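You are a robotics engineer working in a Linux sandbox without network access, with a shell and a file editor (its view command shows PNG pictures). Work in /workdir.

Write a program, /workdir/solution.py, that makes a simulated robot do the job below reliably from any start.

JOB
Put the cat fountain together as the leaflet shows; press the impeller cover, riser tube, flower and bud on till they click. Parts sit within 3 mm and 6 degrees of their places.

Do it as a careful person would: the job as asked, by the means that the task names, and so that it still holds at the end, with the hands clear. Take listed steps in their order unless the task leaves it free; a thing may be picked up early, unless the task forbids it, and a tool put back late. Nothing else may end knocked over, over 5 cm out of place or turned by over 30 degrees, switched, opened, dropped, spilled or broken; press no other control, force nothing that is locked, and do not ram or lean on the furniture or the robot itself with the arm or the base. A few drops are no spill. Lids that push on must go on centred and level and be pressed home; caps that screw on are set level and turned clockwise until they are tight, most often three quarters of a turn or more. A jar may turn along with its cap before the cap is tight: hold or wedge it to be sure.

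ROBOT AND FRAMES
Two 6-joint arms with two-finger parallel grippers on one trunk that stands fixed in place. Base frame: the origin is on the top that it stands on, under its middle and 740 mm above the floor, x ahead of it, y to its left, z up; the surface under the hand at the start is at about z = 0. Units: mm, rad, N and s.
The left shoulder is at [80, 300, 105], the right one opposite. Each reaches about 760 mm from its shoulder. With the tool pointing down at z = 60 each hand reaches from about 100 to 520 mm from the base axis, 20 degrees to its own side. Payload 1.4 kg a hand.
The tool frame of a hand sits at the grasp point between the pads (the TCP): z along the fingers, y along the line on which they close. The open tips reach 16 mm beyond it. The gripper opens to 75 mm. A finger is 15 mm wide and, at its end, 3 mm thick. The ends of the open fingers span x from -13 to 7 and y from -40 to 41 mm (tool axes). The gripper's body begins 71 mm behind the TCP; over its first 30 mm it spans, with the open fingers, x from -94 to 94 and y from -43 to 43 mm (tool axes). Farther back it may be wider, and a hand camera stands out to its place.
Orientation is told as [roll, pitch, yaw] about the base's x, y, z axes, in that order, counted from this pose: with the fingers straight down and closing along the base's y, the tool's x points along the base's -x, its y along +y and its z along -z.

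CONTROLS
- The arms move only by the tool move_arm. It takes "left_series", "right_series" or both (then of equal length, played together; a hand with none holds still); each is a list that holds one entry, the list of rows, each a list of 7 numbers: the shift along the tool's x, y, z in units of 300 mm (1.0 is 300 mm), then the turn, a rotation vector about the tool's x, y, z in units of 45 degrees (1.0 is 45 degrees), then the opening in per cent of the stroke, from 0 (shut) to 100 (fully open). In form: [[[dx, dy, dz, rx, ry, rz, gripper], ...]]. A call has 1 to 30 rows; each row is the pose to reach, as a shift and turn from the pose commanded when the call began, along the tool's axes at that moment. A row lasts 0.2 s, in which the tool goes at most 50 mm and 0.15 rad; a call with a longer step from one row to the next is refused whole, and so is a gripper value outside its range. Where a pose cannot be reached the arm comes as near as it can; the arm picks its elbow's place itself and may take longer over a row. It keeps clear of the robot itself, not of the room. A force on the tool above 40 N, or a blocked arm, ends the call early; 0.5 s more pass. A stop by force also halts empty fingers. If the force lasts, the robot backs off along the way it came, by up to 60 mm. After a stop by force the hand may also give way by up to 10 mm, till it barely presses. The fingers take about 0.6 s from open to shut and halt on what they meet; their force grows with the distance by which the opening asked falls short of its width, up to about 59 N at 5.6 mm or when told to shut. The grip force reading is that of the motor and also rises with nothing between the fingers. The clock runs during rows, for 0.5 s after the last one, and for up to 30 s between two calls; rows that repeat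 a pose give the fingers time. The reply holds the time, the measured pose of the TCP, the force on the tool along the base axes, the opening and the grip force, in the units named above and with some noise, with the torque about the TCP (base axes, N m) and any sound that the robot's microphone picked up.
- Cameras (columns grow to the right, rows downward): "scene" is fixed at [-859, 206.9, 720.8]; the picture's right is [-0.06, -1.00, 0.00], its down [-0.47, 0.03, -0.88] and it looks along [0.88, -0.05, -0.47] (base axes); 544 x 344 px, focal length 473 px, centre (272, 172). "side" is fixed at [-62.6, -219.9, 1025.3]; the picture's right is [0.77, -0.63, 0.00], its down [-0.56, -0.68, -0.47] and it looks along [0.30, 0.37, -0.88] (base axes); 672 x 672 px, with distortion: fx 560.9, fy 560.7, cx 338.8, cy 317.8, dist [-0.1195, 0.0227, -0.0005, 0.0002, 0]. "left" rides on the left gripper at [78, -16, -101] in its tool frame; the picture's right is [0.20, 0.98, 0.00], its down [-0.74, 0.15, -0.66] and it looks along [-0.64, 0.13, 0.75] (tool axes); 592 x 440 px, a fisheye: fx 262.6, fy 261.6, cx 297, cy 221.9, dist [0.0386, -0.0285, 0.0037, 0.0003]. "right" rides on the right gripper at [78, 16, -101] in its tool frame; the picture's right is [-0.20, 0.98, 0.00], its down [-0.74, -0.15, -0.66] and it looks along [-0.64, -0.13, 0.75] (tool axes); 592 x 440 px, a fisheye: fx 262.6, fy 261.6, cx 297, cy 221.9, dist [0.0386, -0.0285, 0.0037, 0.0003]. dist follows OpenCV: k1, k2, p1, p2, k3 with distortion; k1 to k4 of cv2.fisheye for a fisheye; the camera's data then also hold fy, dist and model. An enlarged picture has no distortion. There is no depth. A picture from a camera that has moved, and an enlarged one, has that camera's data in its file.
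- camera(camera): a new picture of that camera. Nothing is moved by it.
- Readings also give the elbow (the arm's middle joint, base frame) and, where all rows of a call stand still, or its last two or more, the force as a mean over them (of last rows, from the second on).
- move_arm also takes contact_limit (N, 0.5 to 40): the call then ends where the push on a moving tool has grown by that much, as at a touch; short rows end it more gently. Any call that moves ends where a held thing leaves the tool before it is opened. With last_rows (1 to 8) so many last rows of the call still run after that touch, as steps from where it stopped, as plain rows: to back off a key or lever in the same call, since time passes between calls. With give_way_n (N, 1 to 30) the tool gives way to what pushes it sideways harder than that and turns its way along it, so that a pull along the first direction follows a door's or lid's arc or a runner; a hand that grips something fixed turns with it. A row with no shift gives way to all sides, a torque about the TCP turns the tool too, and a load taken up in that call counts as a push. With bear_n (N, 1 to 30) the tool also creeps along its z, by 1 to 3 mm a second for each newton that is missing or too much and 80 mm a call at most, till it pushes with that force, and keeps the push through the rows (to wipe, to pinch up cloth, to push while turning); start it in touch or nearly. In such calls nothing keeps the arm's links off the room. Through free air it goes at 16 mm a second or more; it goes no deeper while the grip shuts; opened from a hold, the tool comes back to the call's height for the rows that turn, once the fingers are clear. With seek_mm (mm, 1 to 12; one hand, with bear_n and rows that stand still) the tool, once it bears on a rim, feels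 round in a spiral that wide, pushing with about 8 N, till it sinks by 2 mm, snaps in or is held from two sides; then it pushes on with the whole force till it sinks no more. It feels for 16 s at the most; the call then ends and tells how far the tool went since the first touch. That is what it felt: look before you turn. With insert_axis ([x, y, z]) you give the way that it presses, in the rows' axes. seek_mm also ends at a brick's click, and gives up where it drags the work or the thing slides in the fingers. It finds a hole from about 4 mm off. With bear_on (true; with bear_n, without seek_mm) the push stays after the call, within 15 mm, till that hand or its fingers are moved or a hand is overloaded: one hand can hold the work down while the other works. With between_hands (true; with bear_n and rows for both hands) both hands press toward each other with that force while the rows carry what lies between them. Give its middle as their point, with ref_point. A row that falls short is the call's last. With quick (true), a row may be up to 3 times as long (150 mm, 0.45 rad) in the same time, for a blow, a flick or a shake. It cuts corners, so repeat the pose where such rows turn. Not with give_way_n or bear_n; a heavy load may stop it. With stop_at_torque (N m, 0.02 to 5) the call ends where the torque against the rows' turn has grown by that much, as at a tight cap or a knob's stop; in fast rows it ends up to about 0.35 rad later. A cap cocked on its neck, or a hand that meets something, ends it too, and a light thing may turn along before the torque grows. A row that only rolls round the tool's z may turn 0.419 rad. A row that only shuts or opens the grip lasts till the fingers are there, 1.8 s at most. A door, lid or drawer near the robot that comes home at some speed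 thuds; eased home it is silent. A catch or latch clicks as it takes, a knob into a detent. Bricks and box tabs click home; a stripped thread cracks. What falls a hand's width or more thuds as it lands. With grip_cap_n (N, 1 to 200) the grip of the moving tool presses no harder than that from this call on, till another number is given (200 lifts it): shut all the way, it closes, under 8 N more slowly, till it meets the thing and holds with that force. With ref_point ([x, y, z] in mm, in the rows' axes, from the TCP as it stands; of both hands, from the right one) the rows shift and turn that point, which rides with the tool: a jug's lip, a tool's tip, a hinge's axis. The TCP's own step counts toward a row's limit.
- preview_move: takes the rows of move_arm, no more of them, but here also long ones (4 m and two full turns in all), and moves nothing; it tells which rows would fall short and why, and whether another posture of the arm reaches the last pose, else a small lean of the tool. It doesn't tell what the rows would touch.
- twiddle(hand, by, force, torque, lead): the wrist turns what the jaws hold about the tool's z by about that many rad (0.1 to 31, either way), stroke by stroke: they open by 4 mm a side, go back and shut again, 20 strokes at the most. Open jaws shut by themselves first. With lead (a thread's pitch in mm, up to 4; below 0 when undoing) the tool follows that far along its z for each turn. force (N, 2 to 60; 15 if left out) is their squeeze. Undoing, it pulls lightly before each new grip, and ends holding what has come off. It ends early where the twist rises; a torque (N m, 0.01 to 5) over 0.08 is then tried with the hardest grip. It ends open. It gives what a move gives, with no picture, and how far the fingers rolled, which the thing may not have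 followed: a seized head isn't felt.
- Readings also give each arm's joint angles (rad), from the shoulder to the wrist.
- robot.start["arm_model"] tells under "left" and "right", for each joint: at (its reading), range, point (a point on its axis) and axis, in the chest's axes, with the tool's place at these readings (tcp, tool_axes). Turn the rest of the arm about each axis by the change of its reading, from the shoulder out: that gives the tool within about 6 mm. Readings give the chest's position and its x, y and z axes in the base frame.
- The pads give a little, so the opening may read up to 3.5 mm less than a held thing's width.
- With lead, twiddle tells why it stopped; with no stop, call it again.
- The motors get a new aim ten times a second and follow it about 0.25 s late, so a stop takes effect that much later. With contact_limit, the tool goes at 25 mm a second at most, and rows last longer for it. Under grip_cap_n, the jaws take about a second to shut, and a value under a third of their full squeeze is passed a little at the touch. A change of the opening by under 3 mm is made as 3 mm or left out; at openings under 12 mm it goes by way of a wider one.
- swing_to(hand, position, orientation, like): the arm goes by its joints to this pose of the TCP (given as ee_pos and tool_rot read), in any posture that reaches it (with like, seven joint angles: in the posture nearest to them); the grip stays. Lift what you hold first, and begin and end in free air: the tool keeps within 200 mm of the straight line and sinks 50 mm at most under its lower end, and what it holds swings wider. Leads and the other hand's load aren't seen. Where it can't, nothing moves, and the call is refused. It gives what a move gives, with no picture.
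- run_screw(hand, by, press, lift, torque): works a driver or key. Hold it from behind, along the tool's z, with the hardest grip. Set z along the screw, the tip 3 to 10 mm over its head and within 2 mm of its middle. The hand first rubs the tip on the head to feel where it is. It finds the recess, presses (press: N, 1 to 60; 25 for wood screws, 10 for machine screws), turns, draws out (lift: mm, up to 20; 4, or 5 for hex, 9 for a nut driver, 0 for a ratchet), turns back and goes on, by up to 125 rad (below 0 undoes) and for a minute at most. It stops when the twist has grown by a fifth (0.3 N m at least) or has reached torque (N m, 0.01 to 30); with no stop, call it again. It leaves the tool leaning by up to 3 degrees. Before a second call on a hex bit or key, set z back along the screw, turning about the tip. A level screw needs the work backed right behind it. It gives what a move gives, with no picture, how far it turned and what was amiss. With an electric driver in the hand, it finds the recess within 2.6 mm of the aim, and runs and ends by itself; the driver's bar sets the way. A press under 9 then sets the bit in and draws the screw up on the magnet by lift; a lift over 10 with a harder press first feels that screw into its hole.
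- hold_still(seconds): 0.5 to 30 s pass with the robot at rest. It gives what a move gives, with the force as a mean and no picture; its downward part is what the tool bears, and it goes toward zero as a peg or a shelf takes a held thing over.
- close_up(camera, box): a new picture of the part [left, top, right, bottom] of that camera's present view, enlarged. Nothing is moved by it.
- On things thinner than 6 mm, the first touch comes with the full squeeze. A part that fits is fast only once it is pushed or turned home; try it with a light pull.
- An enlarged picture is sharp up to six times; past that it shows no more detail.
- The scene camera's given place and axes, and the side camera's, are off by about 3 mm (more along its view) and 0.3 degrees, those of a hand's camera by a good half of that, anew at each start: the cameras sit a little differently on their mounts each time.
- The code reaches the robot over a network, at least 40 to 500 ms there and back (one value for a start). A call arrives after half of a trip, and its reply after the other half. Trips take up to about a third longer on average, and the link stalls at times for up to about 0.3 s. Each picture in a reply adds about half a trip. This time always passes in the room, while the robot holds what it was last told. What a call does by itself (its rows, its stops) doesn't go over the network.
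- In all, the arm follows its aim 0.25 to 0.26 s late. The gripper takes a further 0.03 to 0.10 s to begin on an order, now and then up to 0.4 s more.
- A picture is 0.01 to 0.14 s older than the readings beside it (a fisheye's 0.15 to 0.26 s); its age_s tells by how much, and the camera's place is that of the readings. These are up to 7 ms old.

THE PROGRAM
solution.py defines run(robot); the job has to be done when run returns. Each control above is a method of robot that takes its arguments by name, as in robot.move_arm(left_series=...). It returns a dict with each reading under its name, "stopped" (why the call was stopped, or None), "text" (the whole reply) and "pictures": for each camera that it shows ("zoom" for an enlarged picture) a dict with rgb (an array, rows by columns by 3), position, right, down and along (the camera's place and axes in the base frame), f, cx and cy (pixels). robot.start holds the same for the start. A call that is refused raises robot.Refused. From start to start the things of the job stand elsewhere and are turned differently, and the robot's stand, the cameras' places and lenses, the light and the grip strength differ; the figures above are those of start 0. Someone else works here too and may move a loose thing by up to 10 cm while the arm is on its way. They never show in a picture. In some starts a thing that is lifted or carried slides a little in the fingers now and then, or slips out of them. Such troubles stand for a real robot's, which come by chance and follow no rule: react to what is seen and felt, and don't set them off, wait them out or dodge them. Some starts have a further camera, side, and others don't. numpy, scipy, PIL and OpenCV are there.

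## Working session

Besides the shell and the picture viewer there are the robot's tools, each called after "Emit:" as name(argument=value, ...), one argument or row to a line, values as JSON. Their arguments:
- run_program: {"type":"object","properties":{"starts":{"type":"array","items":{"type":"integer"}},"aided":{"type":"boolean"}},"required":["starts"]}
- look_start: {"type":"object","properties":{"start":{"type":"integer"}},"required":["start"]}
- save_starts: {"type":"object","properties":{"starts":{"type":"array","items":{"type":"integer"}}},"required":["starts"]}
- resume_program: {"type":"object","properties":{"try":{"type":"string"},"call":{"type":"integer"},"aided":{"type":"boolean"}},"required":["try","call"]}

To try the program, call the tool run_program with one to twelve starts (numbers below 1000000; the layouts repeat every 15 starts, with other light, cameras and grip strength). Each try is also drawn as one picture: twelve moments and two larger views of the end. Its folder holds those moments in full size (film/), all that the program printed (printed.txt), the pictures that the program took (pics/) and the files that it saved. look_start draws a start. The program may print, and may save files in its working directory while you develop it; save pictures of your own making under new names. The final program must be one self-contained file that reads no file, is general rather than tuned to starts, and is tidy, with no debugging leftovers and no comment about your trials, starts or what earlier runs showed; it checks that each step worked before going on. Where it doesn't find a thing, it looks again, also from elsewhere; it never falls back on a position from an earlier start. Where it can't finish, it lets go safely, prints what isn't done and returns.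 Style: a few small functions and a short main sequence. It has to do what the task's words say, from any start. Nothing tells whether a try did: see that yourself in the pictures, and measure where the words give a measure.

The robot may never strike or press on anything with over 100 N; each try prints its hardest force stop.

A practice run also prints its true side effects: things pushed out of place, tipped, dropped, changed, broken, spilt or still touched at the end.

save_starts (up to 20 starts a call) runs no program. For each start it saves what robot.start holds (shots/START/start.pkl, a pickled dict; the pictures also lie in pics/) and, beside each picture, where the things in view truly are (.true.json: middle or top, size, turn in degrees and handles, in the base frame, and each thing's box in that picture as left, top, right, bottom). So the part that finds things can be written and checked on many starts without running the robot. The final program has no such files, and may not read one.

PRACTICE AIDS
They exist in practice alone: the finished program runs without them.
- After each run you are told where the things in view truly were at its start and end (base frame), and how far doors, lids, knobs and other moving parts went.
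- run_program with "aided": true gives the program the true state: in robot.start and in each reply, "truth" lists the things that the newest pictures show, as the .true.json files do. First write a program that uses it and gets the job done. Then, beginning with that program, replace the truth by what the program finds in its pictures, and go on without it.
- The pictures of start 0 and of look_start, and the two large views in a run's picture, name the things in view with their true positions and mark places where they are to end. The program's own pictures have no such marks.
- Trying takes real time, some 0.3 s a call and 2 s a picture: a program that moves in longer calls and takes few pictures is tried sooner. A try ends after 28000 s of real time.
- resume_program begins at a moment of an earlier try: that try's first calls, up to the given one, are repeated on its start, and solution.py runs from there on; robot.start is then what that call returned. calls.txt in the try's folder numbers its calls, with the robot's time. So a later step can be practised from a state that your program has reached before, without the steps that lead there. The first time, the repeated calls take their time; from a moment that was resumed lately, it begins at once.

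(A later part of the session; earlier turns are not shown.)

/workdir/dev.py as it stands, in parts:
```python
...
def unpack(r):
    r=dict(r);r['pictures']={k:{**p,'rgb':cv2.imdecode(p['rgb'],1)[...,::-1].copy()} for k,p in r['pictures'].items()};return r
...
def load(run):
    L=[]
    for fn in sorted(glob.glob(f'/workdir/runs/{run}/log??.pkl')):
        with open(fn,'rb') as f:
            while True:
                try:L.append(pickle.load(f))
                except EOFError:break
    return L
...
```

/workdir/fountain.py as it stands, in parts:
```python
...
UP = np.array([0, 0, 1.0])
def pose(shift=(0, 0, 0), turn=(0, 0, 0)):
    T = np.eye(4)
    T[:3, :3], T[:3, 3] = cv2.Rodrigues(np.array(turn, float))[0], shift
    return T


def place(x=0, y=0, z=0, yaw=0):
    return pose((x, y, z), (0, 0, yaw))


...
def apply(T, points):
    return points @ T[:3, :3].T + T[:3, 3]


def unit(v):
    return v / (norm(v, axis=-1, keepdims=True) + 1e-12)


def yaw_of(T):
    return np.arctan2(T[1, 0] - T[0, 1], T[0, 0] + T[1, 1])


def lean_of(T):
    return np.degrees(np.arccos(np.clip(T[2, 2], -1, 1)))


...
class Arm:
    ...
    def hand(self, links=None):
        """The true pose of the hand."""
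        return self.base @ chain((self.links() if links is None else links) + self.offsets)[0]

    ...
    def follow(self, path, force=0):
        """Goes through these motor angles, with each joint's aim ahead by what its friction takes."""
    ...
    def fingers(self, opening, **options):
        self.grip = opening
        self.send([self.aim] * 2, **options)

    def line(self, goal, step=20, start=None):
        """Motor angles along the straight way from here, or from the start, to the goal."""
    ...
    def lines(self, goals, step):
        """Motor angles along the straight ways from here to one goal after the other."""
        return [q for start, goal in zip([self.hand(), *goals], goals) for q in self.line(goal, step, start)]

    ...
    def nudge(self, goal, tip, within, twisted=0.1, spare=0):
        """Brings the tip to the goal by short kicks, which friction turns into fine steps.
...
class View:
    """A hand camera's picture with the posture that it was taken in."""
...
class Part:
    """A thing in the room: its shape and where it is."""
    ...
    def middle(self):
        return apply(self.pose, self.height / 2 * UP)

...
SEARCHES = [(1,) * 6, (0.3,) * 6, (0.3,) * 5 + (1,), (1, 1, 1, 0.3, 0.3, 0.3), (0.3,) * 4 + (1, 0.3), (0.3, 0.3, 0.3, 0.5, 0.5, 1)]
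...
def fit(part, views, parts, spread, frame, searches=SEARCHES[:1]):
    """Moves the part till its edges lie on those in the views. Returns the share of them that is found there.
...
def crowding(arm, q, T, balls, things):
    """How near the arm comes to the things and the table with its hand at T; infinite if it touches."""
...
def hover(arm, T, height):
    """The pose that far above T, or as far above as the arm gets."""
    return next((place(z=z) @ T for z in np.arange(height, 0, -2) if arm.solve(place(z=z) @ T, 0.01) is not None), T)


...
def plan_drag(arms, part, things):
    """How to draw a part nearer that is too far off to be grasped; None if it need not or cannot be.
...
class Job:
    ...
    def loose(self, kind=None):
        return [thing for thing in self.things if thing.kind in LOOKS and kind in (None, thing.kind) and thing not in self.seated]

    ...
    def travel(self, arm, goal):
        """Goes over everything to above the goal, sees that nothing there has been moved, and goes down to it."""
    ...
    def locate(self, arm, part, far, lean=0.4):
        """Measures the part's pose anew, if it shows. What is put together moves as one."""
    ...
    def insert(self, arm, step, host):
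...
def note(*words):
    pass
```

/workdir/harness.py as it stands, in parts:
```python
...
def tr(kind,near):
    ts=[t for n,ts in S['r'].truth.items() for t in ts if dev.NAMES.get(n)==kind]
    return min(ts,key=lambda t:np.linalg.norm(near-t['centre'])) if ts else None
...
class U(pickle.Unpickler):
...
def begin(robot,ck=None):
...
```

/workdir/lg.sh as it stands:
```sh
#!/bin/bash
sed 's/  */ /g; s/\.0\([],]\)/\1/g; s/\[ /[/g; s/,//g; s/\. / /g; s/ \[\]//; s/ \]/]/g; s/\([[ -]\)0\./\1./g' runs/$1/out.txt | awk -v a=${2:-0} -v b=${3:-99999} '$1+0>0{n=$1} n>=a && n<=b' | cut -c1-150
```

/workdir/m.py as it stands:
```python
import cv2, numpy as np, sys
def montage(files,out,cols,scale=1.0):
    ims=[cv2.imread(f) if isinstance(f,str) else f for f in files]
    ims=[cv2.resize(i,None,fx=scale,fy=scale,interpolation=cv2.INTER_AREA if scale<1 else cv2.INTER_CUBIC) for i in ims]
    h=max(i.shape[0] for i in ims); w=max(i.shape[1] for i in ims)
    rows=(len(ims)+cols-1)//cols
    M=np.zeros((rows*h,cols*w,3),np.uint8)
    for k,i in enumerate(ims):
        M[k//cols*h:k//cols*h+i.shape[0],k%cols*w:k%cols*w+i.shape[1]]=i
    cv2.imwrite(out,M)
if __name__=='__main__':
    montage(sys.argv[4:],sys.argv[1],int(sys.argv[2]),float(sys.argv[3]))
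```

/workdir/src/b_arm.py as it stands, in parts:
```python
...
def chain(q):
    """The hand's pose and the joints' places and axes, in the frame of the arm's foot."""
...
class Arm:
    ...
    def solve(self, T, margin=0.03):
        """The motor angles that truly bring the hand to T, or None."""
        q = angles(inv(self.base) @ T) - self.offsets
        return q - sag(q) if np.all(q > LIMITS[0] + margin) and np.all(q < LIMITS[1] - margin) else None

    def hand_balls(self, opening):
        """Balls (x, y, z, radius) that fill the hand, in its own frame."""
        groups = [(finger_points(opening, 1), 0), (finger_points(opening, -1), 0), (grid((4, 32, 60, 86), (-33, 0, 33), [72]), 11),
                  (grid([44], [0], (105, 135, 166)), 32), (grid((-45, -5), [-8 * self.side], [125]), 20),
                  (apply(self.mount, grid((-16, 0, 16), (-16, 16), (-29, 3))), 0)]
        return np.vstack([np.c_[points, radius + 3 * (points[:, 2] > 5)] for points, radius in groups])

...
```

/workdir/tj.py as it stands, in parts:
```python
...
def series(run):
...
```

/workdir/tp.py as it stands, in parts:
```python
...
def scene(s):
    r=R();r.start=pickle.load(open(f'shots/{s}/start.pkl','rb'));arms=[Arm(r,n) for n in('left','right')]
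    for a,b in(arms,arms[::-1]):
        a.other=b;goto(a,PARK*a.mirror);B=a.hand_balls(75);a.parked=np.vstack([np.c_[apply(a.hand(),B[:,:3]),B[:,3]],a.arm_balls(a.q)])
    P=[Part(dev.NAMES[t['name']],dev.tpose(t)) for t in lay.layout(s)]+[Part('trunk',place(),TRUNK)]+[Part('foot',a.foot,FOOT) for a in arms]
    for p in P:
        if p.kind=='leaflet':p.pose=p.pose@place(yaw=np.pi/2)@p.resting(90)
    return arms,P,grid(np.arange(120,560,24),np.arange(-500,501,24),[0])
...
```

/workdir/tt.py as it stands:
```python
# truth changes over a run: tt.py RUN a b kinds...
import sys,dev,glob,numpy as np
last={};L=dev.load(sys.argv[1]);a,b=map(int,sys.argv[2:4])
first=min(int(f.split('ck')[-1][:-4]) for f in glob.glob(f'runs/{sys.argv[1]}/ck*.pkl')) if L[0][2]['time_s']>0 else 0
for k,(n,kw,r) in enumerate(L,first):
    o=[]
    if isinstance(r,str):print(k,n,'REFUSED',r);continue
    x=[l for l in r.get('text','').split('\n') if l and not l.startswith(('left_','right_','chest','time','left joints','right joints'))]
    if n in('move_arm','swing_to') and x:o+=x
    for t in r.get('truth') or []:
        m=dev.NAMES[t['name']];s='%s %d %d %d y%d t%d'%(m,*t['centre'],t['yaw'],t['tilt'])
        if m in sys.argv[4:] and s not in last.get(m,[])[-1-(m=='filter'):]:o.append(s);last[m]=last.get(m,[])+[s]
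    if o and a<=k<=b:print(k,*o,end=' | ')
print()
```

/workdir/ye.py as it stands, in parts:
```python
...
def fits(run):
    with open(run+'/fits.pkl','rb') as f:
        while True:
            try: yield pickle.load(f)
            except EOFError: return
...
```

```bash
cd /workdir && cat > solution.py <<'EOF'
import sys
sys.path.insert(0,'/workdir')
from fountain import *
import harness as H, traceback
def run(robot):
    robot,job=H.begin(robot,'034_start83/ck048.pkl');job.table=None;note=H.note
    job=H.U(open('/workdir/runs/034_start83/ck048.pkl','rb')).load()[0]
    part=job.loose('sleeve')[0];arm,hand,opening,entry,pull=plan_drag(job.arms,part,job.things)
    planned,arm.grip=part.middle(),opening
    job.travel(arm, hover(arm, pose(entry + 20 * unit(pull)) @ hand, 15))
    u=unit((hand[:3,3]-12*hand[:3,2]-planned)*[1,1,0]);ah=unit(-hand[:3,2]*[1,1,0]);note('u',u,ah,hand[:3,1]);home=planned-25*ah
    for mid,dz,cap,e in [(15,4,6,(0,0,0)),(15,4,6,(-3,0,0)),(15,4,6,(0,0,3)),(15,4,6,(3,0,0)),(15,4,6,(0,3,0)),(15,4,6,(0,-3,0)),(15,0,6,(0,0,0)),(25,0,6,(0,0,0)),(15,4,10,(0,0,0)),(25,0,10,(0,0,0))]:
        if not job.locate(arm,part,8):break
        goal=pose(part.middle()-planned)@hand
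        arm.follow(arm.line(pose(entry)@goal,3));job.locate(arm,part,2)
        goal=pose(part.middle()-planned+e[0]*ah+e[1]*u+e[2]*UP)@hand
        arm.follow(arm.line(goal,1.5));arm.nudge(goal,-16*UP,0.8);d=(arm.hand()-goal)[:3,3]
        arm.fingers(mid);t1=H.tr('sleeve',planned)['tilt']
        if dz:arm.follow(arm.line(place(z=-dz)@goal,1.5))
        z=(arm.hand()-goal)[2,3]
        arm.fingers(0,grip_cap_n=cap);o=arm.opening;t=H.tr('sleeve',planned)
        mv=(home-part.middle()+12*u)*[1,1,0]*(o>1)
        arm.follow(arm.lines([place(z=8)@goal,pose(mv+8*UP-40*ah)@goal,pose(mv+8*UP)@goal,pose(mv)@goal],4))
        note('RES',mid,dz,cap,e,np.array([d@ah,d@u,d[2]]),t1,z,'open',o,t['centre'],t['tilt'],arm.opening)
        part.pose=pose(mv-12*u)@part.pose
        arm.fingers(opening);arm.follow(arm.lines([pose(mv)@goal,pose(mv+1.4*entry)@goal],3))
EOF
```

```text
(no output)
```

Emit:
resume_program(
  try="034_start83",
  call=48,
  aided=true,
)

```text
start 83: the program ran to its end; ended at 125 s after 20 calls; force stops 0; side effects: none; picture: runs/035_start83/film.png
truly, at the start (base frame, mm): fountain basin middle [385.0, 182.0, 48.0], turned -139.0 degrees; fountain pump middle [612.0, 215.0, 22.0], turned -29.0 degrees; pump impeller middle [597.0, 145.0, 14.0], turned -48.0 degrees; sponge sleeve middle [757.0, 545.0, 12.0], turned -78.0 degrees; filter deck middle [475.0, 426.0, 11.0], turned -13.0 degrees; carbon filter middle [190.0, -246.0, 8.0], turned 149.0 degrees; carbon filter middle [19.0, -167.0, 8.0], turned -153.0 degrees; drinking dish middle [167.0, 64.0, 13.0], turned -140.0 degrees; impeller cover middle [488.0, 71.0, 11.0], turned 22.0 degrees; riser tube middle [280.0, -81.0, 53.0], turned -132.0 degrees; flower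 spout middle [617.0, 502.0, 15.0], turned 131.0 degrees; flower bud middle [538.0, 22.0, 9.0], turned 156.0 degrees; drying stand middle [302.0, -58.0, 12.0], turned -132.0 degrees; leaflet middle [745.0, 29.0, 133.0], turned -136.0 degrees
truly, at the end (base frame, mm): fountain basin middle [385.0, 182.0, 48.0], turned -139.0 degrees; fountain pump middle [612.0, 215.0, 22.0], turned -29.0 degrees; pump impeller middle [597.0, 145.0, 14.0], turned -48.0 degrees; sponge sleeve middle [761.0, 527.0, 24.0], turned -154.0 degrees; filter deck middle [475.0, 426.0, 11.0], turned -13.0 degrees; carbon filter middle [190.0, -246.0, 8.0], turned 149.0 degrees; carbon filter middle [19.0, -167.0, 8.0], turned -153.0 degrees; drinking dish middle [167.0, 64.0, 13.0], turned -140.0 degrees; impeller cover middle [488.0, 71.0, 11.0], turned 22.0 degrees; riser tube middle [280.0, -81.0, 53.0], turned -132.0 degrees; flower spout middle [617.0, 502.0, 15.0], turned 131.0 degrees; flower bud middle [538.0, 22.0, 9.0], turned 156.0 degrees; drying stand middle [302.0, -58.0, 12.0], turned -132.0 degrees
```

```bash
cd /workdir && ./lg.sh 035_start83 | grep -v fit; tail -3 runs/035_start83/out.txt; python - <<'EOF'
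import glob,ye,numpy as np,fountain as F
np.set_printoptions(precision=1,suppress=True)
for run in sorted(glob.glob('runs/03[014]*')):
    D=list(ye.fits(run));I=[i for i,d in enumerate(D) if d['kind']=='sleeve' and d['held'] and d['truth']['centre'][2]>65]
    if not I:continue
    I=[i for i in I if D[i]['n']<D[I[0]]['n']+12];d=max([D[i] for i in I if D[i]['n']==D[I[-1]]['n']],key=lambda d:d['q']-.03*(d['spread'][0]>2));c=D[I[-1]+1]
    R=d['hand'][:3,:3];R=F.place(yaw=F.yaw_of(d['hand']))[:3,:3];m=lambda T,h:F.apply(T,h*F.UP)
    ce=m(c['pose'],10.5)-c['truth']['centre'];first=d['hand']@F.inv(D[I[0]]['hand'])@D[I[0]]['before']
    print(run[5:],round(d['q'],2),round(F.lean_of(d['hand'])),d['opening'],'seen',(m(d['pose'],12)-d['truth']['centre']-ce)@R,'blind',(m(first,12)-d['truth']['centre']-ce)@R)
EOF
python m.py v/a.png 2 1 runs/034_start68/f339_sleeve.jpg runs/034_start68/f344_sleeve.jpg
```

```text
51 u [-.8 .6 0] [.9 .3 -0] [-.6 .5 -.7]
65 RES 15 4 6 (0 0 0) [.4 0 .4] 0 3.78 open .0 [757 545 12] 0 .0
54   fit sleeve 0.78 moved [-0.6  1.  -1.4 -0.  -0.1 -0.1] err [-0.7 -2.4 -1.4] true [757.0, 545.0, 12.0] 0
65 RES 15 4 6 (0, 0, 0) [0.4 0.  0.4] 0 3.78 open 0.0 [757.0, 545.0, 12.0] 0 0.0
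68   fit sleeve 0.17 moved [-2.  -1.9 -0.3 -0.   0.1 -0.1] err [  2.7   6.2 -13.7] true [761.0, 527.0, 24.0] 90Traceback (most recent call last):
  File "<stdin>", line 9, in <module>
KeyError: 'opening'
```

View /workdir/v/a.png

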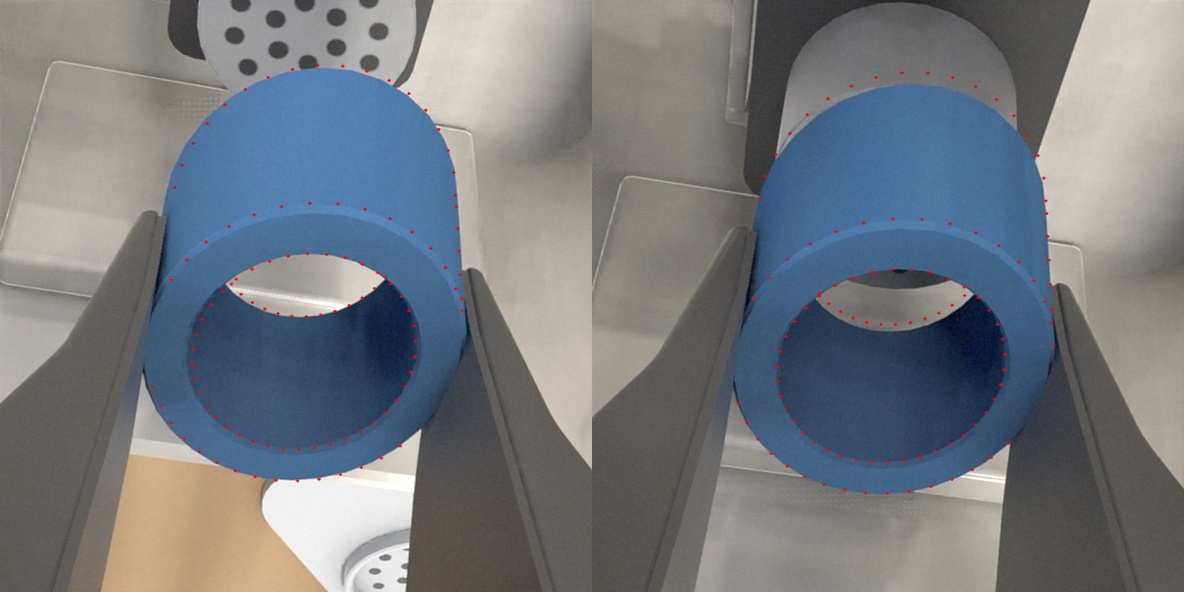

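```bash
cd /workdir && python tt.py 035_start83 0 100 sleeve 2>&1 | tail -1; python - <<'EOF'
import dev,tj,numpy as np,fountain as F
np.set_printoptions(precision=1,suppress=True)
for k,n,a,rows,dq,e,tau,r in tj.series('035_start83'):
    t=[t for t in r.get('truth',[]) if 'sleeve' in t['name']]
    if k>=7:print(k,n,rows,r.get('left_opening'),r.get('left_grasp_force'),F.apply(a.foot@F.chain(a.q)[0],-16*F.UP),dq*1e3,t and (t[0]['centre'],t[0]['tilt']))
EOF
python m.py v/a.png 3 0.8 runs/035_start83/f054_sleeve.jpg runs/034_start83/f063_sleeve.jpg runs/034_start68/f327_sleeve.jpg
```

```text
ValueError: min() iterable argument is empty
7 move_arm 19 24.9 0.1 [744.8 562.1  25.9] [  1.9  13.3  69.3 -95.4  -5.3  -2.7] ([757.0, 545.0, 12.0], 0)
8 move_arm 1 24.9 0.2 [745.2 563.6  28.9] [  1.4   1.2 -10.6   4.8   1.1   1.8] ([757.0, 545.0, 12.0], 0)
9 move_arm 2 24.9 0.0 [745.5 562.1  31. ] [  0.2   5.  -20.8  19.9  -9.4  -1. ] ([757.0, 545.0, 12.0], 0)
10 move_arm 2 24.9 0.1 [746.  562.1  26.9] [  0.4  23.3 -37.7  23.4  -2.4  -0.2] ([757.0, 545.0, 12.0], 0)
11 move_arm 2 24.9 0.1 [744.9 561.7  34. ] [ -0.3  -4.2 -25.   35.6   1.5   0.3] ([757.0, 545.0, 12.0], 0)
12 move_arm 2 24.9 0.1 [742.5 560.6  22.9] [ 0.2  8.1 10.1  3.6 -0.7  0.2] ([757.0, 545.0, 12.0], 0)
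13 move_arm 2 24.9 0.0 [743.4 561.1  22.4] [  0.5   0.5   6.9 -14.8  -1.5   0.2] ([757.0, 545.0, 12.0], 0)
14 move_arm 2 14.8 0.4 [745.7 560.4  25.6] [ -1.1  -2.8   5.7 -17.5  -3.6   2.9] ([757.0, 543.0, 12.0], 0)
15 move_arm 8 14.8 0.2 [746.7 560.4  26.4] [ -3.  -30.9  77.8 -72.5   9.1  -5.7] ([757.0, 543.0, 12.0], 0)
16 move_arm 2 0.0 15.0 [746.9 561.6  31.8] [ -0.3 -20.8  34.  -30.8   6.4  -3.1] ([761.0, 527.0, 24.0], 90)
17 move_arm 27 0.0 15.4 [742.4 561.1  14.6] [  2.1  27.9 -25.6  44.1  -0.5   1.5] ([761.0, 527.0, 24.0], 90)
18 move_arm 2 24.9 0.0 [746.5 559.2  20.3] [ -2.2   1.   -5.7 -17.   -9.3   4.4] ([761.0, 527.0, 24.0], 90)
19 move_arm 16 24.9 0.0 [742.8 558.4  44. ] [  0.1 -12.1 -90.5 126.9   4.2  -1. ] ([761.0, 527.0, 24.0], 90)
20 close_up 0 None None [742.8 558.4  44. ] [0. 0. 0. 0. 0. 0.] ([761.0, 527.0, 24.0], 90)
```

View /workdir/v/a.png

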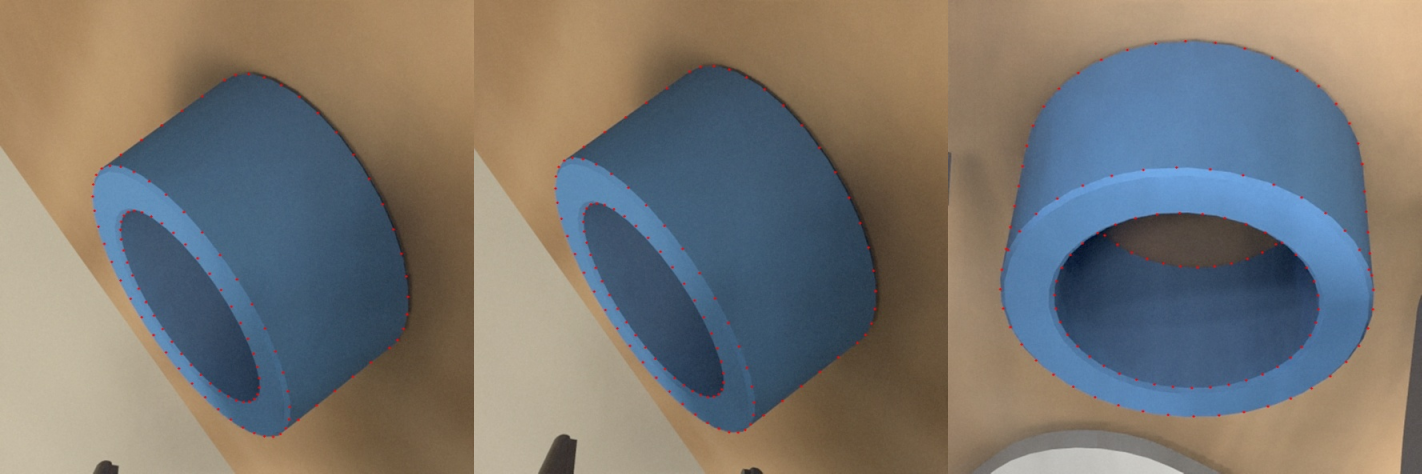

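```bash
cd /workdir && python - <<'EOF'
import dev,tj,glob,numpy as np,fountain as F,pickle
np.set_printoptions(precision=1,suppress=True)
R=[]
for run in sorted(glob.glob('runs/03[0-5]*')):
  try:
    L=dev.load(run[5:])
    for k,n,a,rows,dq,e,tau,r in tj.series(run[5:]):
        if n=='move_arm' and abs(np.array(L[k][1][a.name+'_series'][0])[:,:6]).max()<1e-9 and a.q[2]<-.62:
            R.append((round(a.q[2],2),run[5:8]+run[-3:],k,round(F.lean_of(F.chain(a.q)[0])),r[a.name+'_opening'],str(dq[1:4]*1e3),(F.chain(a.q)[0]-F.chain(a.q-dq)[0])[2,3].round(1),str(tau[1:4]/[80,80,10]*1e3)))
  except Exception as e:print(run,e)
for r in sorted(R):print(*r)
EOF
```

```text
-1.15 030t61 379 33 66.7 [  7. -18.   0.] 2.0 [ -17.4  -28.3 -261.8]
-1.09 030t63 400 32 47.8 [ 4. -7.  2.] 0.1 [ -22.   -34.8 -300.4]
-1.09 034t70 63 65 10.8 [ 12.1 -35.5   4. ] 6.9 [ 13.3  -3.7 -74.3]
-1.06 031t55 62 65 11.4 [  7.1 -13.5 -12. ] 3.9 [ 14.5  -1.6 -55.8]
-1.03 030t53 50 69 0.0 [-0.3  0.8 -7.5] 1.5 [  -2.1  -12.2 -109.4]
-1.03 034t70 462 25 66.8 [-0.  0. -0.] 0.0 [ -15.6  -24.1 -195.2]
-1.03 034t75 388 24 48.1 [0. 0. 0.] 0.0 [ -17.4  -25.3 -201.4]
-1.02 030t67 351 61 66.9 [-0.7  1.6 -5.2] 0.7 [ 21.3  23.5 151.2]
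-1.02 034t74 327 48 38.1 [-2.5  5.5 -4.3] 0.1 [ -10.6  -15.8 -119.8]
-1.02 035t83 14 61 14.8 [ -2.8   5.7 -17.5] 2.9 [ 1.  10.8 99.5]
-1.0 031t64 364 22 47.1 [  9.5 -19.7   7.1] 0.8 [ -27.9  -42.  -323.9]
-0.96 030t53 76 67 0.0 [ 0.7 -0.8  0.4] -0.2 [27.6 18.6 67.5]
-0.96 034t82 355 61 67.0 [ 3.9 -8.5 -5.7] 2.3 [ -12.5  -24.  -198.5]
-0.95 031t64 306 27 47.2 [0. 0. 0.] 0.0 [ -26.8  -39.6 -293.1]
-0.94 033t53 24 62 3.0 [-1.3  1.1 -6.4] 1.9 [ -5.8 -12.2 -82.2]
-0.94 035t83 18 62 24.9 [  1.   -5.7 -17. ] 5.5 [ 11.9   0.3 -35.8]
-0.93 031t53 129 64 0.0 [-0.  -7.1 -6.2] 4.6 [  -9.8  -16.4 -105.4]
-0.91 034t71 91 17 18.2 [-0.2 -7.3 -1. ] 2.0 [ -27.6  -43.6 -320.1]
-0.91 034t83 88 63 0.0 [  1.3 -26.5   8. ] 9.6 [ -14.2  -23.6 -147.3]
-0.91 035t83 16 63 0.0 [-20.8  34.  -30.8] 5.1 [-2.8  9.  87.3]
-0.88 034t70 50 63 27.6 [ -2.1   4.4 -15. ] 2.7 [ -11.   -27.5 -203.2]
-0.88 034t75 423 19 47.3 [0.8 0.7 0.2] -0.5 [ -27.   -44.6 -327.9]
-0.86 031t55 50 63 28.4 [-0.  -2.4 -7.2] 2.8 [ -13.7  -33.5 -240.7]
-0.86 031t66 341 19 67.3 [ 0.5 -0.9  0.6] 0.0 [ -23.8  -40.  -290.3]
-0.86 034t83 159 62 0.0 [ 0.4 -7.8 -9. ] 5.2 [ -9.5  -9.6 -46.1]
-0.85 031t55 224 11 30.8 [ 0.1 -0.4  0.4] 0.1 [ 1.   3.1 26.5]
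-0.85 034t68 65 65 3.1 [  0.1  -1.9 -11.3] 3.2 [ -6.7 -11.1 -61.9]
-0.85 034t78 295 28 47.9 [ 0.6 -0.3  0.6] -0.2 [ -11.2  -20.1 -155.9]
-0.84 030t55 50 63 28.4 [  0.1 -11.2  -5.6] 6.4 [ -11.9  -35.2 -257.5]
-0.83 030t63 368 28 46.5 [ 0.8 -4.6  2.2] 1.1 [ -29.4  -46.3 -324.7]
-0.82 030t45 269 40 37.7 [ 1.7 -5.4  1.7] 0.8 [ -12.3  -16.2 -104.8]
-0.82 030t55 938 16 30.4 [ 1.5 -2.4  2.9] -0.1 [ -33.9  -46.3 -281.1]
-0.82 031t57 369 27 48.0 [-0.4 -2.  -0.4] 0.8 [ -28.7  -45.  -315.9]
-0.82 034t75 542 53 10.1 [-0.1 -0.7  0.1] 0.3 [ -12.5  -26.8 -192.3]
-0.81 034t68 310 41 40.3 [-0.4  0.2 -1. ] 0.3 [ 4.7 10.4 78.4]
-0.8 034t75 241 40 38.6 [-1.3  3.1 -3. ] 0.0 [  -9.7  -15.8 -112.2]
-0.76 030t55 208 11 30.6 [-1.9  9.2 -7.6] -1.4 [  9.5  16.7 111.7]
-0.76 030t63 365 23 46.5 [-0.3  1.1 -0.8] -0.1 [ 3.8  3.7 17.2]
-0.75 030t45 63 61 11.8 [  3.5 -15.3  -6. ] 5.3 [   5.8  -18.2 -129.2]
-0.75 031t55 365 15 31.0 [0. 0. 0.] 0.0 [ -16.1  -24.8 -151.3]
-0.75 034t70 246 11 30.8 [-4.   6.1 -4.1] 0.4 [  -2.   -12.7 -111.5]
-0.75 034t76 121 41 31.1 [ 0.1 -0.7  0.7] 0.1 [ 0.3  3.1 25.3]
-0.74 030t61 149 42 30.8 [-0.6  1.3 -1.4] 0.1 [ 18.6  32.6 219.4]
-0.74 034t70 390 14 31.1 [-0.9  1.5  0. ] -0.0 [ -29.2  -44.1 -268.6]
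-0.73 030t55 253 50 40.7 [ 1.7 -3.8  2.1] 0.1 [ 2.   7.3 55.4]
-0.72 031t55 267 50 40.9 [-1.   1.9 -1.2] 0.0 [-2.1 -0.8 -1.6]
-0.72 034t70 294 50 40.2 [-1.1 -0.5 -1.6] 1.2 [ -4.6  -4.8 -22.6]
-0.71 030t57 372 15 66.7 [-2.1  2.6 -2.5] 0.3 [ -4.9  -8.6 -58.4]
-0.71 031t64 168 31 40.4 [ 0.4 -1.5  0.6] 0.3 [ -4.2  -9.3 -69.5]
-0.7 030t57 387 15 30.5 [ 0.2 -0.9  0.7] 0.1 [ 11.6  24.1 176.1]
-0.7 030t63 416 27 66.8 [-0.7  1.2 -1.5] 0.1 [ 17.6  29.2 192.9]
-0.7 031t55 543 44 10.3 [-0.6  0.2 -1.5] 0.5 [ 22.9  30.1 181.7]
-0.7 034t70 571 45 10.8 [ 1.4 -5.5  3.8] 0.8 [ 16.2  26.8 170.1]
-0.7 034t72 402 15 29.4 [ 1.3 -2.8  3. ] 0.1 [ 0.1 -0.6 -2.9]
-0.7 034t75 108 40 41.8 [-0.2  0.4  4.4] -0.3 [  -9.4  -20.3 -142.7]
-0.69 030t55 524 16 31.2 [ 1.2 -0.9  3.3] -0.3 [ -30.5  -46.2 -270.6]
-0.69 031t57 399 16 30.2 [ 2.4 -2.5  2.1] -0.5 [ 5.1  6.9 46. ]
-0.69 034t70 506 18 31.1 [ 2.2 -4.5  5. ] 0.2 [ -34.6  -49.  -274.4]
-0.69 034t72 388 15 66.6 [ -1.8  -0.3 -10.1] 1.2 [ -7.3  -7.2 -31.3]
-0.69 034t82 474 28 10.3 [ 0.6 -1.9  1.2] 0.2 [  3.6  -2.8 -41. ]
-0.68 031t55 474 18 31.2 [-1.8  2.7 -2.3] 0.1 [-14.8 -18.2 -88.9]
-0.68 034t78 342 28 67.5 [-0.8  0.9 -3. ] 0.3 [ -7.3  -9.5 -53.4]
-0.67 030t45 78 40 41.8 [-0.4  1.3 -0.8] -0.1 [-0.   4.2 39.2]
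-0.67 030t55 170 27 18.7 [-0.3  0.9 -0.5] -0.1 [-1.9  1.5 23.1]
-0.67 031t55 186 27 18.5 [-0.4  7.1 -1.2] -2.0 [  9.1  15.8 105.9]
-0.67 031t64 50 8 60.0 [-1.7  0.7 -1.5] 0.6 [ -25.6  -43.1 -273.3]
-0.67 034t70 211 28 18.5 [-0.3 -3.5  0.5] 1.3 [ -4.9 -11.2 -77.9]
-0.66 031t69 120 10 37.3 [ 0.9 -2.7  1.4] 0.3 [1.6 1.8 7.6]
-0.65 030t45 327 18 15.9 [ 0.2 -0.4  0.1] -0.0 [ 3.9  5.6 33.3]
-0.65 031t62 93 24 18.6 [ 0.9 -1.2  1.3] -0.2 [ 1.4  6.5 50.8]
-0.65 034t69 389 17 67.0 [-0.1 -0.5  2. ] 0.1 [1.2 1.  2.7]
-0.65 034t74 140 48 41.9 [-0.9  0.8  0.1] 0.2 [  -8.3  -21.5 -151. ]
-0.64 030t61 348 12 66.9 [-0.9  1.4 -0.5] -0.0 [ -22.4  -41.  -256. ]
-0.64 030t61 392 21 48.1 [ 0.8 -1.3  1.9] -0.1 [-3.9  1.  27. ]
-0.64 030t67 539 29 10.2 [ -8.4  15.1 -13.3] 0.5 [ 18.5  24.8 139.4]
-0.64 034t71 426 15 30.1 [-0.2  0.7 -1.4] -0.1 [  4.8  14.1 108.6]
-0.63 034t74 627 43 10.2 [ 0.1 -0.5  0.4] 0.1 [ -5.4 -12.3 -81.4]
-0.63 034t75 407 19 67.0 [-1.4  1.7 -1.8] 0.2 [ 0.   3.8 35.1]
-0.63 034t83 330 12 30.7 [ 0.3 -0.3 -0.1] -0.1 [-2.3 -0.6  4.7]
-0.62 034t69 116 12 37.6 [-0.   0.3 -0.3] -0.1 [ 1.3  4.5 36.2]
-0.62 034t74 245 27 18.2 [ 0.6 -1.3  0.4] 0.1 [ -5.5  -6.2 -33.1]
```

```bash
cd /workdir; python - <<'EOF'
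from tp import *
np.set_printoptions(precision=1,suppress=True)
arms,P,table=scene(8);a=arms[0];p=next(p for p in P if p.kind=='sleeve')
x,y,_=p.middle()-a.foot[:3,3];ahead=place(*p.middle()[:2],0,np.arctan2(y,x));B=a.hand_balls(25)
print(a.mount[:3,3],B[-8:,:3].tolist().__repr__()[:0],B[-8:,:3].T)
for side in(1,-1):
  for tilt in(54,56,58,60,63):
    o=[]
    for roll in(.2,.35,.5,.65,.8):
        turn=pose(turn=(0,-np.radians(tilt),0))@place(yaw=roll*side);T=ahead@pose(22*side*unit(turn[:3,1]*[1,1,0])+(3.5,0,15))@turn@place(z=16);q=a.solve(T)
        o.append('%5.2f %3d'%(q[2] if q is not None else np.nan,(apply(T,B[:,:3])[:,2]-B[:,3])[B[:,2]>20].min()))
    print(side,tilt,*o,sep=' | ')
EOF
```

```text
[-77.7 -16.6 101.2]  [[-108.2  -87.6  -84.5  -63.9 -111.4  -90.8  -87.8  -67.2]
 [ -22.9  -18.6  -17.9  -13.7   -7.2   -3.    -2.3    2. ]
 [ 112.5   88.4  133.5  109.4  112.5   88.4  133.5  109.4]]
1 | 54 |   nan   0 |   nan   4 |   nan  10 |   nan  16 |   nan  16
1 | 56 |   nan  -5 |   nan   0 |   nan   5 |   nan  11 |   nan  15
1 | 58 |   nan -11 |   nan  -6 |   nan   0 |   nan   7 |   nan  13
1 | 60 |   nan -17 |   nan -12 |   nan  -5 | -1.25   3 | -1.05  11
1 | 63 | -1.24 -25 | -1.12 -20 | -1.03 -13 | -0.95  -4 | -0.87   4
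-1 | 54 |   nan  -1 |   nan  -2 |   nan  -1 |   nan   1 |   nan   5
-1 | 56 |   nan  -7 |   nan  -8 |   nan  -7 |   nan  -4 |   nan   0
-1 | 58 |   nan -13 |   nan -14 |   nan -13 |   nan -10 |   nan  -5
-1 | 60 |   nan -19 |   nan -20 |   nan -19 | -1.24 -16 | -1.05 -10
-1 | 63 | -1.23 -28 | -1.12 -29 | -1.03 -28 | -0.95 -24 | -0.87 -19
```

```bash
cd /workdir && cat > solution.py <<'EOF'
import sys
sys.path.insert(0,'/workdir')
from fountain import *
import harness as H, traceback
def run(robot):
    robot,job=H.begin(robot,'034_start83/ck048.pkl');note=H.note
    part=job.loose('sleeve')[0];arm=job.arms[0];home=part.middle()
    x,y,_=home-arm.foot[:3,3];R=place(yaw=np.arctan2(y,x))
    def at(x,z,y=0,tilt=56):return pose(mid*[1,1,0]+(mid[2]-11.75)*UP)@R@pose((x,y,z),(0,-np.radians(tilt),0))@place(z=16,yaw=1.57*side)
    def st(w):
        t=H.tr('sleeve',home);note('R',w,arm.opening,apply(inv(pose(mid-11.75*UP)@R)@arm.hand(),-16*UP),(t['centre']-home*[1,1,0])@R[:3,:3],t['tilt'])
    mid=home;cs={}
    for side in(1,-1):cs[side]=crowding(arm,arm.solve(at(-34,16)),at(-34,16),arm.hand_balls(21),[t for t in job.things if t is not part])
    note(cs);side=min(cs,key=cs.get);arm.grip=21
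    job.travel(arm,hover(arm,at(-45,22),15))
    for deeper,e in [(1,(0,0,0)),(0,(0,0,0)),(1,(-2,0,0)),(1,(0,3,2)),(1,(2,0,-2)),(0,(0,-3,0))]:
        if not job.locate(arm,part,8):break
        mid=part.middle();arm.follow(arm.line(at(-30,21),3));job.locate(arm,part,2);mid=part.middle()+e
        arm.follow(arm.line(at(-14.5,19),1.5));st('A')
        arm.follow(arm.lines([at(-14.5,9),at(-33,10)],1.5));st('C')
        if deeper:
            arm.fingers(11);st('c')
            arm.follow(arm.line(at(-26.5,7),1.5));st('D')
        arm.fingers(0,grip_cap_n=8);st('shut')
        back=(home-mid)@R[:3,:3]
        arm.follow(arm.lines([at(-35,20),at(-50,20,0,50),at(-35+back[0],14,back[1],52),at(-32+back[0],9,back[1],52)],3));st('back')
        part.pose=pose(R[:3,:3]@(back*[1,1,0]-(4,0,0)))@part.pose
        arm.fingers(30);st('open');arm.follow(arm.line(at(-45+back[0],30,back[1]),3));st('off');arm.fingers(21)
EOF
```

```text
(no output)
```

Emit:
resume_program(
  try="034_start83",
  call=48,
  aided=true,
)

```text
start 83: the program ran to its end; ended at 252 s after 72 calls; force stops 0; side effects: none; picture: runs/036_start83/film.png
truly, at the start (base frame, mm): fountain basin middle [385.0, 182.0, 48.0], turned -139.0 degrees; fountain pump middle [612.0, 215.0, 22.0], turned -29.0 degrees; pump impeller middle [597.0, 145.0, 14.0], turned -48.0 degrees; sponge sleeve middle [757.0, 545.0, 12.0], turned -78.0 degrees; filter deck middle [475.0, 426.0, 11.0], turned -13.0 degrees; carbon filter middle [190.0, -246.0, 8.0], turned 149.0 degrees; carbon filter middle [19.0, -167.0, 8.0], turned -153.0 degrees; drinking dish middle [167.0, 64.0, 13.0], turned -140.0 degrees; impeller cover middle [488.0, 71.0, 11.0], turned 22.0 degrees; riser tube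 middle [280.0, -81.0, 53.0], turned -132.0 degrees; flower spout middle [617.0, 502.0, 15.0], turned 131.0 degrees; flower bud middle [538.0, 22.0, 9.0], turned 156.0 degrees; drying stand middle [302.0, -58.0, 12.0], turned -132.0 degrees; leaflet middle [745.0, 29.0, 133.0], turned -136.0 degrees
truly, at the end (base frame, mm): fountain basin middle [385.0, 182.0, 48.0], turned -139.0 degrees; fountain pump middle [612.0, 215.0, 22.0], turned -29.0 degrees; pump impeller middle [597.0, 145.0, 14.0], turned -48.0 degrees; sponge sleeve middle [762.0, 559.0, 12.0], turned -38.0 degrees; filter deck middle [475.0, 426.0, 11.0], turned -13.0 degrees; carbon filter middle [190.0, -246.0, 8.0], turned 149.0 degrees; carbon filter middle [19.0, -167.0, 8.0], turned -153.0 degrees; drinking dish middle [167.0, 64.0, 13.0], turned -140.0 degrees; impeller cover middle [488.0, 71.0, 11.0], turned 22.0 degrees; riser tube middle [280.0, -81.0, 53.0], turned -132.0 degrees; flower spout middle [617.0, 502.0, 15.0], turned 131.0 degrees; flower bud middle [538.0, 22.0, 9.0], turned 156.0 degrees; drying stand middle [302.0, -58.0, 12.0], turned -132.0 degrees
```

```bash
cd /workdir && ./lg.sh 036_start83 | grep -v fit | sed 's/^[0-9]* R //' | tr '\n' ';' | sed 's/;A/\nA/g'
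```

```text
48 {1: np.float64(7.41150847498664) -1: np.float64(7.409702369613466)}
A 20.9 [-14.7 -.2 20] [-3.1 .3 12] 0;C 20.9 [-31.7 .8 12] [-3.1 .3 12] 0;c 10.7 [-32.8 .8 10.2] [-3.1 .3 12] 0;D 10.7 [-26.1 .5 8.2] [-3.1 .3 12] 0;shut 4.6 [-26.4 .6 6.8] [-3.1 .3 12] 0;back 5.8 [-29.1 1.7 8.5] [-3.1 .3 12] 0;open 29.6 [-26.3 1.9 13.4] [-3.1 .3 12] 0;off 29.6 [-40.9 3.1 28.1] [-3.1 .3 12] 0
A 22.6 [-15.1 .2 17.5] [-4.4 -.3 12] 0;C 22.6 [-31.5 1.8 12.1] [-4.4 -.3 12] 0;shut 5.2 [-31.6 1.4 14] [-4.4 -.3 12] 0;back 4.9 [-26 1.1 10.6] [-4.4 -.3 12] 0;open 29.9 [-25.1 1 12.2] [-4.4 -.3 12] 0;off 29.9 [-38.8 2.2 29.5] [-4.4 -.3 12] 0
A 19.7 [-14.7 -1 18.7] [2.1 9.1 12] 0;C 19.7 [-31.6 .2 13] [2.1 9.1 12] 0;c 11.3 [-33 .1 10.1] [2.1 9.1 12] 0;D 11.3 [-27.1 -.9 5.9] [2.1 9.1 12] 0;shut 3.8 [-24.7 -.7 10.5] [2.1 9.1 12] 0;back 4.6 [-30.2 -4.3 12.1] [2.1 9.1 12] 0;open 29.6 [-29.5 -4.2 12.3] [2.1 9.1 12] 0;off 29.6 [-45.1 -5.7 29.7] [2.1 9.1 12] 0
A 20.6 [-15.1 -.8 17] [6.6 12.8 12] 0;C 20.6 [-32.6 .2 11.7] [6.6 12.8 12] 0;c 10.7 [-32.5 .2 11.7] [6.6 12.8 12] 0;D 10.7 [-25.5 -.3 7.9] [6.6 12.8 12] 0;shut 4.6 [-26.4 -.2 5.1] [6.6 12.8 12] 0;back 5.2 [-40.1 -10.6 6.8] [6.6 12.8 12] 0;open 30.2 [-38.3 -10.8 10.3] [6.6 12.8 12] 0;off 30.2 [-52.3 -12.2 29.7] [6.6 12.8 12] 0
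A 22.0 [-15.5 -2.8 18.6] [-.1 8.8 12] 0;C 22.0 [-31.6 -1.6 14.2] [-.1 8.8 12] 0;c 10.4 [-32.8 -1.5 13] [-.1 8.8 12] 0;D 10.4 [-25.2 -.7 7.3] [-.1 8.8 12] 0;shut 6.4 [-23.9 -1 10.1] [-.1 8.8 12] 0;back 6.1 [-33.6 -3.8 11] [-.1 8.8 12] 0;open 29.9 [-31.2 -3.9 14.3] [-.1 8.8 12] 0;off 29.9 [-46.4 -5.5 29.3] [-.1 8.8 12] 0
A 20.0 [-14.5 1 18.9] [2.5 13.2 12] 0;C 20.0 [-31.8 3 11] [2.5 13.2 12] 0;shut 4.1 [-32.3 3.2 12.4] [2.5 13.2 12] 0;back 4.6 [-32.3 -5.1 11.4] [2.5 13.2 12] 0;open 30.4 [-31.6 -5.1 13.1] [2.5 13.2 12] 0;off 30.4 [-47.9 -5.9 29.1] [2.5 13.2 12] 0;
```

```bash
cd /workdir && cat bf.py | head -30; cat > sq.py <<'EOF'
import glob,ye,dev,sys,numpy as np
from fountain import *
np.set_printoptions(precision=1,suppress=True)
def mkview(d):
    v=View.__new__(View);v.lens=dev.unpack(d['lens'])['pictures'][0];v.rgb=v.lens['rgb'];v.pose=d['cam'];v.lines=None;v.opening=d['opening'];v.mount=inv(d['hand'])@d['cam']
    v.clear=np.unpackbits(d['clear']).reshape(800,800);return v
def cases(pat):
  C=[]
  for run in sorted(glob.glob(pat)):
    D=list(ye.fits(run));I=[i for i,d in enumerate(D) if d['kind']=='sleeve' and d['held'] and d['truth']['centre'][2]>65 and 'opening' in d]
    if not I:continue
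    I=[i for i in I if D[i]['n']<D[I[0]]['n']+12];d=D[I[-1]];c=D[I[-1]+1]
    d['true']=d['truth']['centre']+apply(c['pose'],10.5*UP)-c['truth']['centre'];d['blind']=d['hand']@inv(D[I[0]]['hand'])@D[I[0]]['before'];d['run']=run[-2:];C.append(d)
  return C
if __name__=='__main__':
  C=cases('runs/03[14]*');part=Part('sleeve',place());print([(d['run'],d['opening']) for d in C])
  def err(d,T):return (apply(T,12*UP)-d['true'])@place(yaw=yaw_of(d['hand']))[:3,:3]
  E=np.array([err(d,d['blind']) for d in C]);print('blind',E.T)
  for sx in(1,1.03,1.06):
    for give in(0,1.5,3):
        Q=[];E=[]
        for d in C:
            v=mkview(d);F=d['blind']@place(z=12,yaw=yaw_of(inv(d['blind'])@d['hand']));v.pose=F@np.diag([1/sx,47/(d['opening']+give),1,1])@inv(F)@v.pose;p=part.at(d['blind'])
            Q.append(fit(p,[v],[],(1.5,1,1.5,.5,2.5,2),d['hand']@place(z=-8),SEARCHES[:2]));E.append(err(d,p.pose))
        print(sx,give,round(np.mean(Q),2),np.mean(E,0),np.std(E,0),flush=True)
EOF
OMP_NUM_THREADS=1 python sq.py
```

```text
import sys,glob,pickle,time,dev,numpy as np
from fountain import *
def fits(pat):
    for f in sorted(glob.glob(f'runs/{pat}*/fits.pkl')):
        with open(f,'rb') as h:
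            while True:
                try:d=pickle.load(h);d['run']=f.split('/')[1];yield d
                except EOFError:break
def view(d):
    v=View.__new__(View);v.lens=dev.unpack(d['lens'])['pictures'][0];v.rgb=v.lens['rgb'];v.pose=d['cam'];v.lines=None;v.mount=inv(d['hand'])@d['cam'];v.opening=d.get('opening',HOLDS[d['kind']][0].width-1 if d['held'] else 0);v.clear=np.unpackbits(d['clear']).reshape(800,800);return v
if __name__=='__main__':
  rng=np.random.default_rng(1);R=collections.defaultdict(list);P={k:Part(k,place()) for k in SHAPES}
  for d in fits('030'):
    if not d['held'] or d['kind']=='sleeve':continue
    fr=d['hand']@place(z=-8);oth=[P[k].at(T) for k,T in d['others']]
    if d['q']<.55 and d['spread'][0]==4:
        p=P[d['kind']].at(d['before']);q=fit(p,[view(d)],oth,(3,1,3,1,6,7),fr,SEARCHES);print(d['run'],d['n'],d['kind'],'%.2f>%.2f'%(d['q'],q),twist(inv(fr)@p.pose@inv(d['before'])@fr)*[1,1,1,57,57,57])
    elif d['q']>.62 and len(R[d['kind']])<14:
        a=rng.random()*6.28;m=[pose((5*np.cos(a),0,-5*abs(np.sin(a)))),pose(turn=.15*np.array([0,np.cos(a),np.sin(a)]))][len(R[d['kind']])%2]
        p=P[d['kind']].at(fr@inv(m)@inv(fr)@d['before']);t=time.time();q=fit(p,[view(d)],oth,(3,1,3,1,6,7),fr,SEARCHES);R[d['kind']].append((norm((p.pose-d['pose'])[:3,3]),lean_of(inv(p.pose)@d['pose']),q-d['q'],time.time()-t))
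  for k,v in R.items():v=np.array(v);print(k,'err',np.sort(v[:,0])[[7,-3,-2,-1]],'lean',np.sort(v[:,1])[[7,-2,-1]],'dq',np.sort(v[:,2])[:3],'t %.1f'%v[:,3].mean())
[('55', 35.0), ('57', 37.9), ('62', 36.5), ('64', 37.4), ('65', 37.2), ('66', 37.0), ('68', 35.0), ('69', 37.2), ('70', 37.1), ('71', 37.0), ('72', 35.8), ('73', 37.7), ('74', 37.8), ('75', 37.1), ('76', 36.0), ('78', 38.9), ('82', 38.2)]
blind [[ 0.3 -0.1  0.7  0.1  1.4  0.6  0.3  0.2  1.3  0.9  0.8  0.5  0.9  0.7  1.   1.1  1.1]
 [-0.5 -1.2  1.2  1.1  0.1 -1.  -0.3 -1.  -1.8  0.4 -0.1  0.1 -0.2 -1.2 -1.1  1.  -0.2]
 [-2.  -1.4 -1.1 -1.5  1.1 -1.1  2.1  1.5 -1.6  0.1 -0.7  0.6 -1.7 -0.6 -0.5 -1.7 -1.7]]
1 0 0.32 [ 0.1 -0.2 -0.3] [0.7 2.4 1. ]
1 1.5 0.34 [ 0.2 -0.4 -0.4] [0.8 2.6 1.1]
1 3 0.35 [ 0.3 -0.4 -0.5] [0.8 2.2 1. ]
1.03 0 0.31 [ 0.4 -0.4 -0.6] [0.8 2.4 1.1]
1.03 1.5 0.34 [ 0.3 -0.5 -0.4] [0.9 2.7 1.3]
1.03 3 0.35 [ 0.4 -0.5 -0.7] [1.  2.3 1.3]
1.06 0 0.31 [ 0.4 -0.4 -0.5] [1.  2.4 1.3]
1.06 1.5 0.34 [ 0.3 -0.6 -0.5] [0.8 2.6 1.2]
1.06 3 0.35 [ 0.5 -0.5 -0.7] [0.8 2.3 1.1]
```

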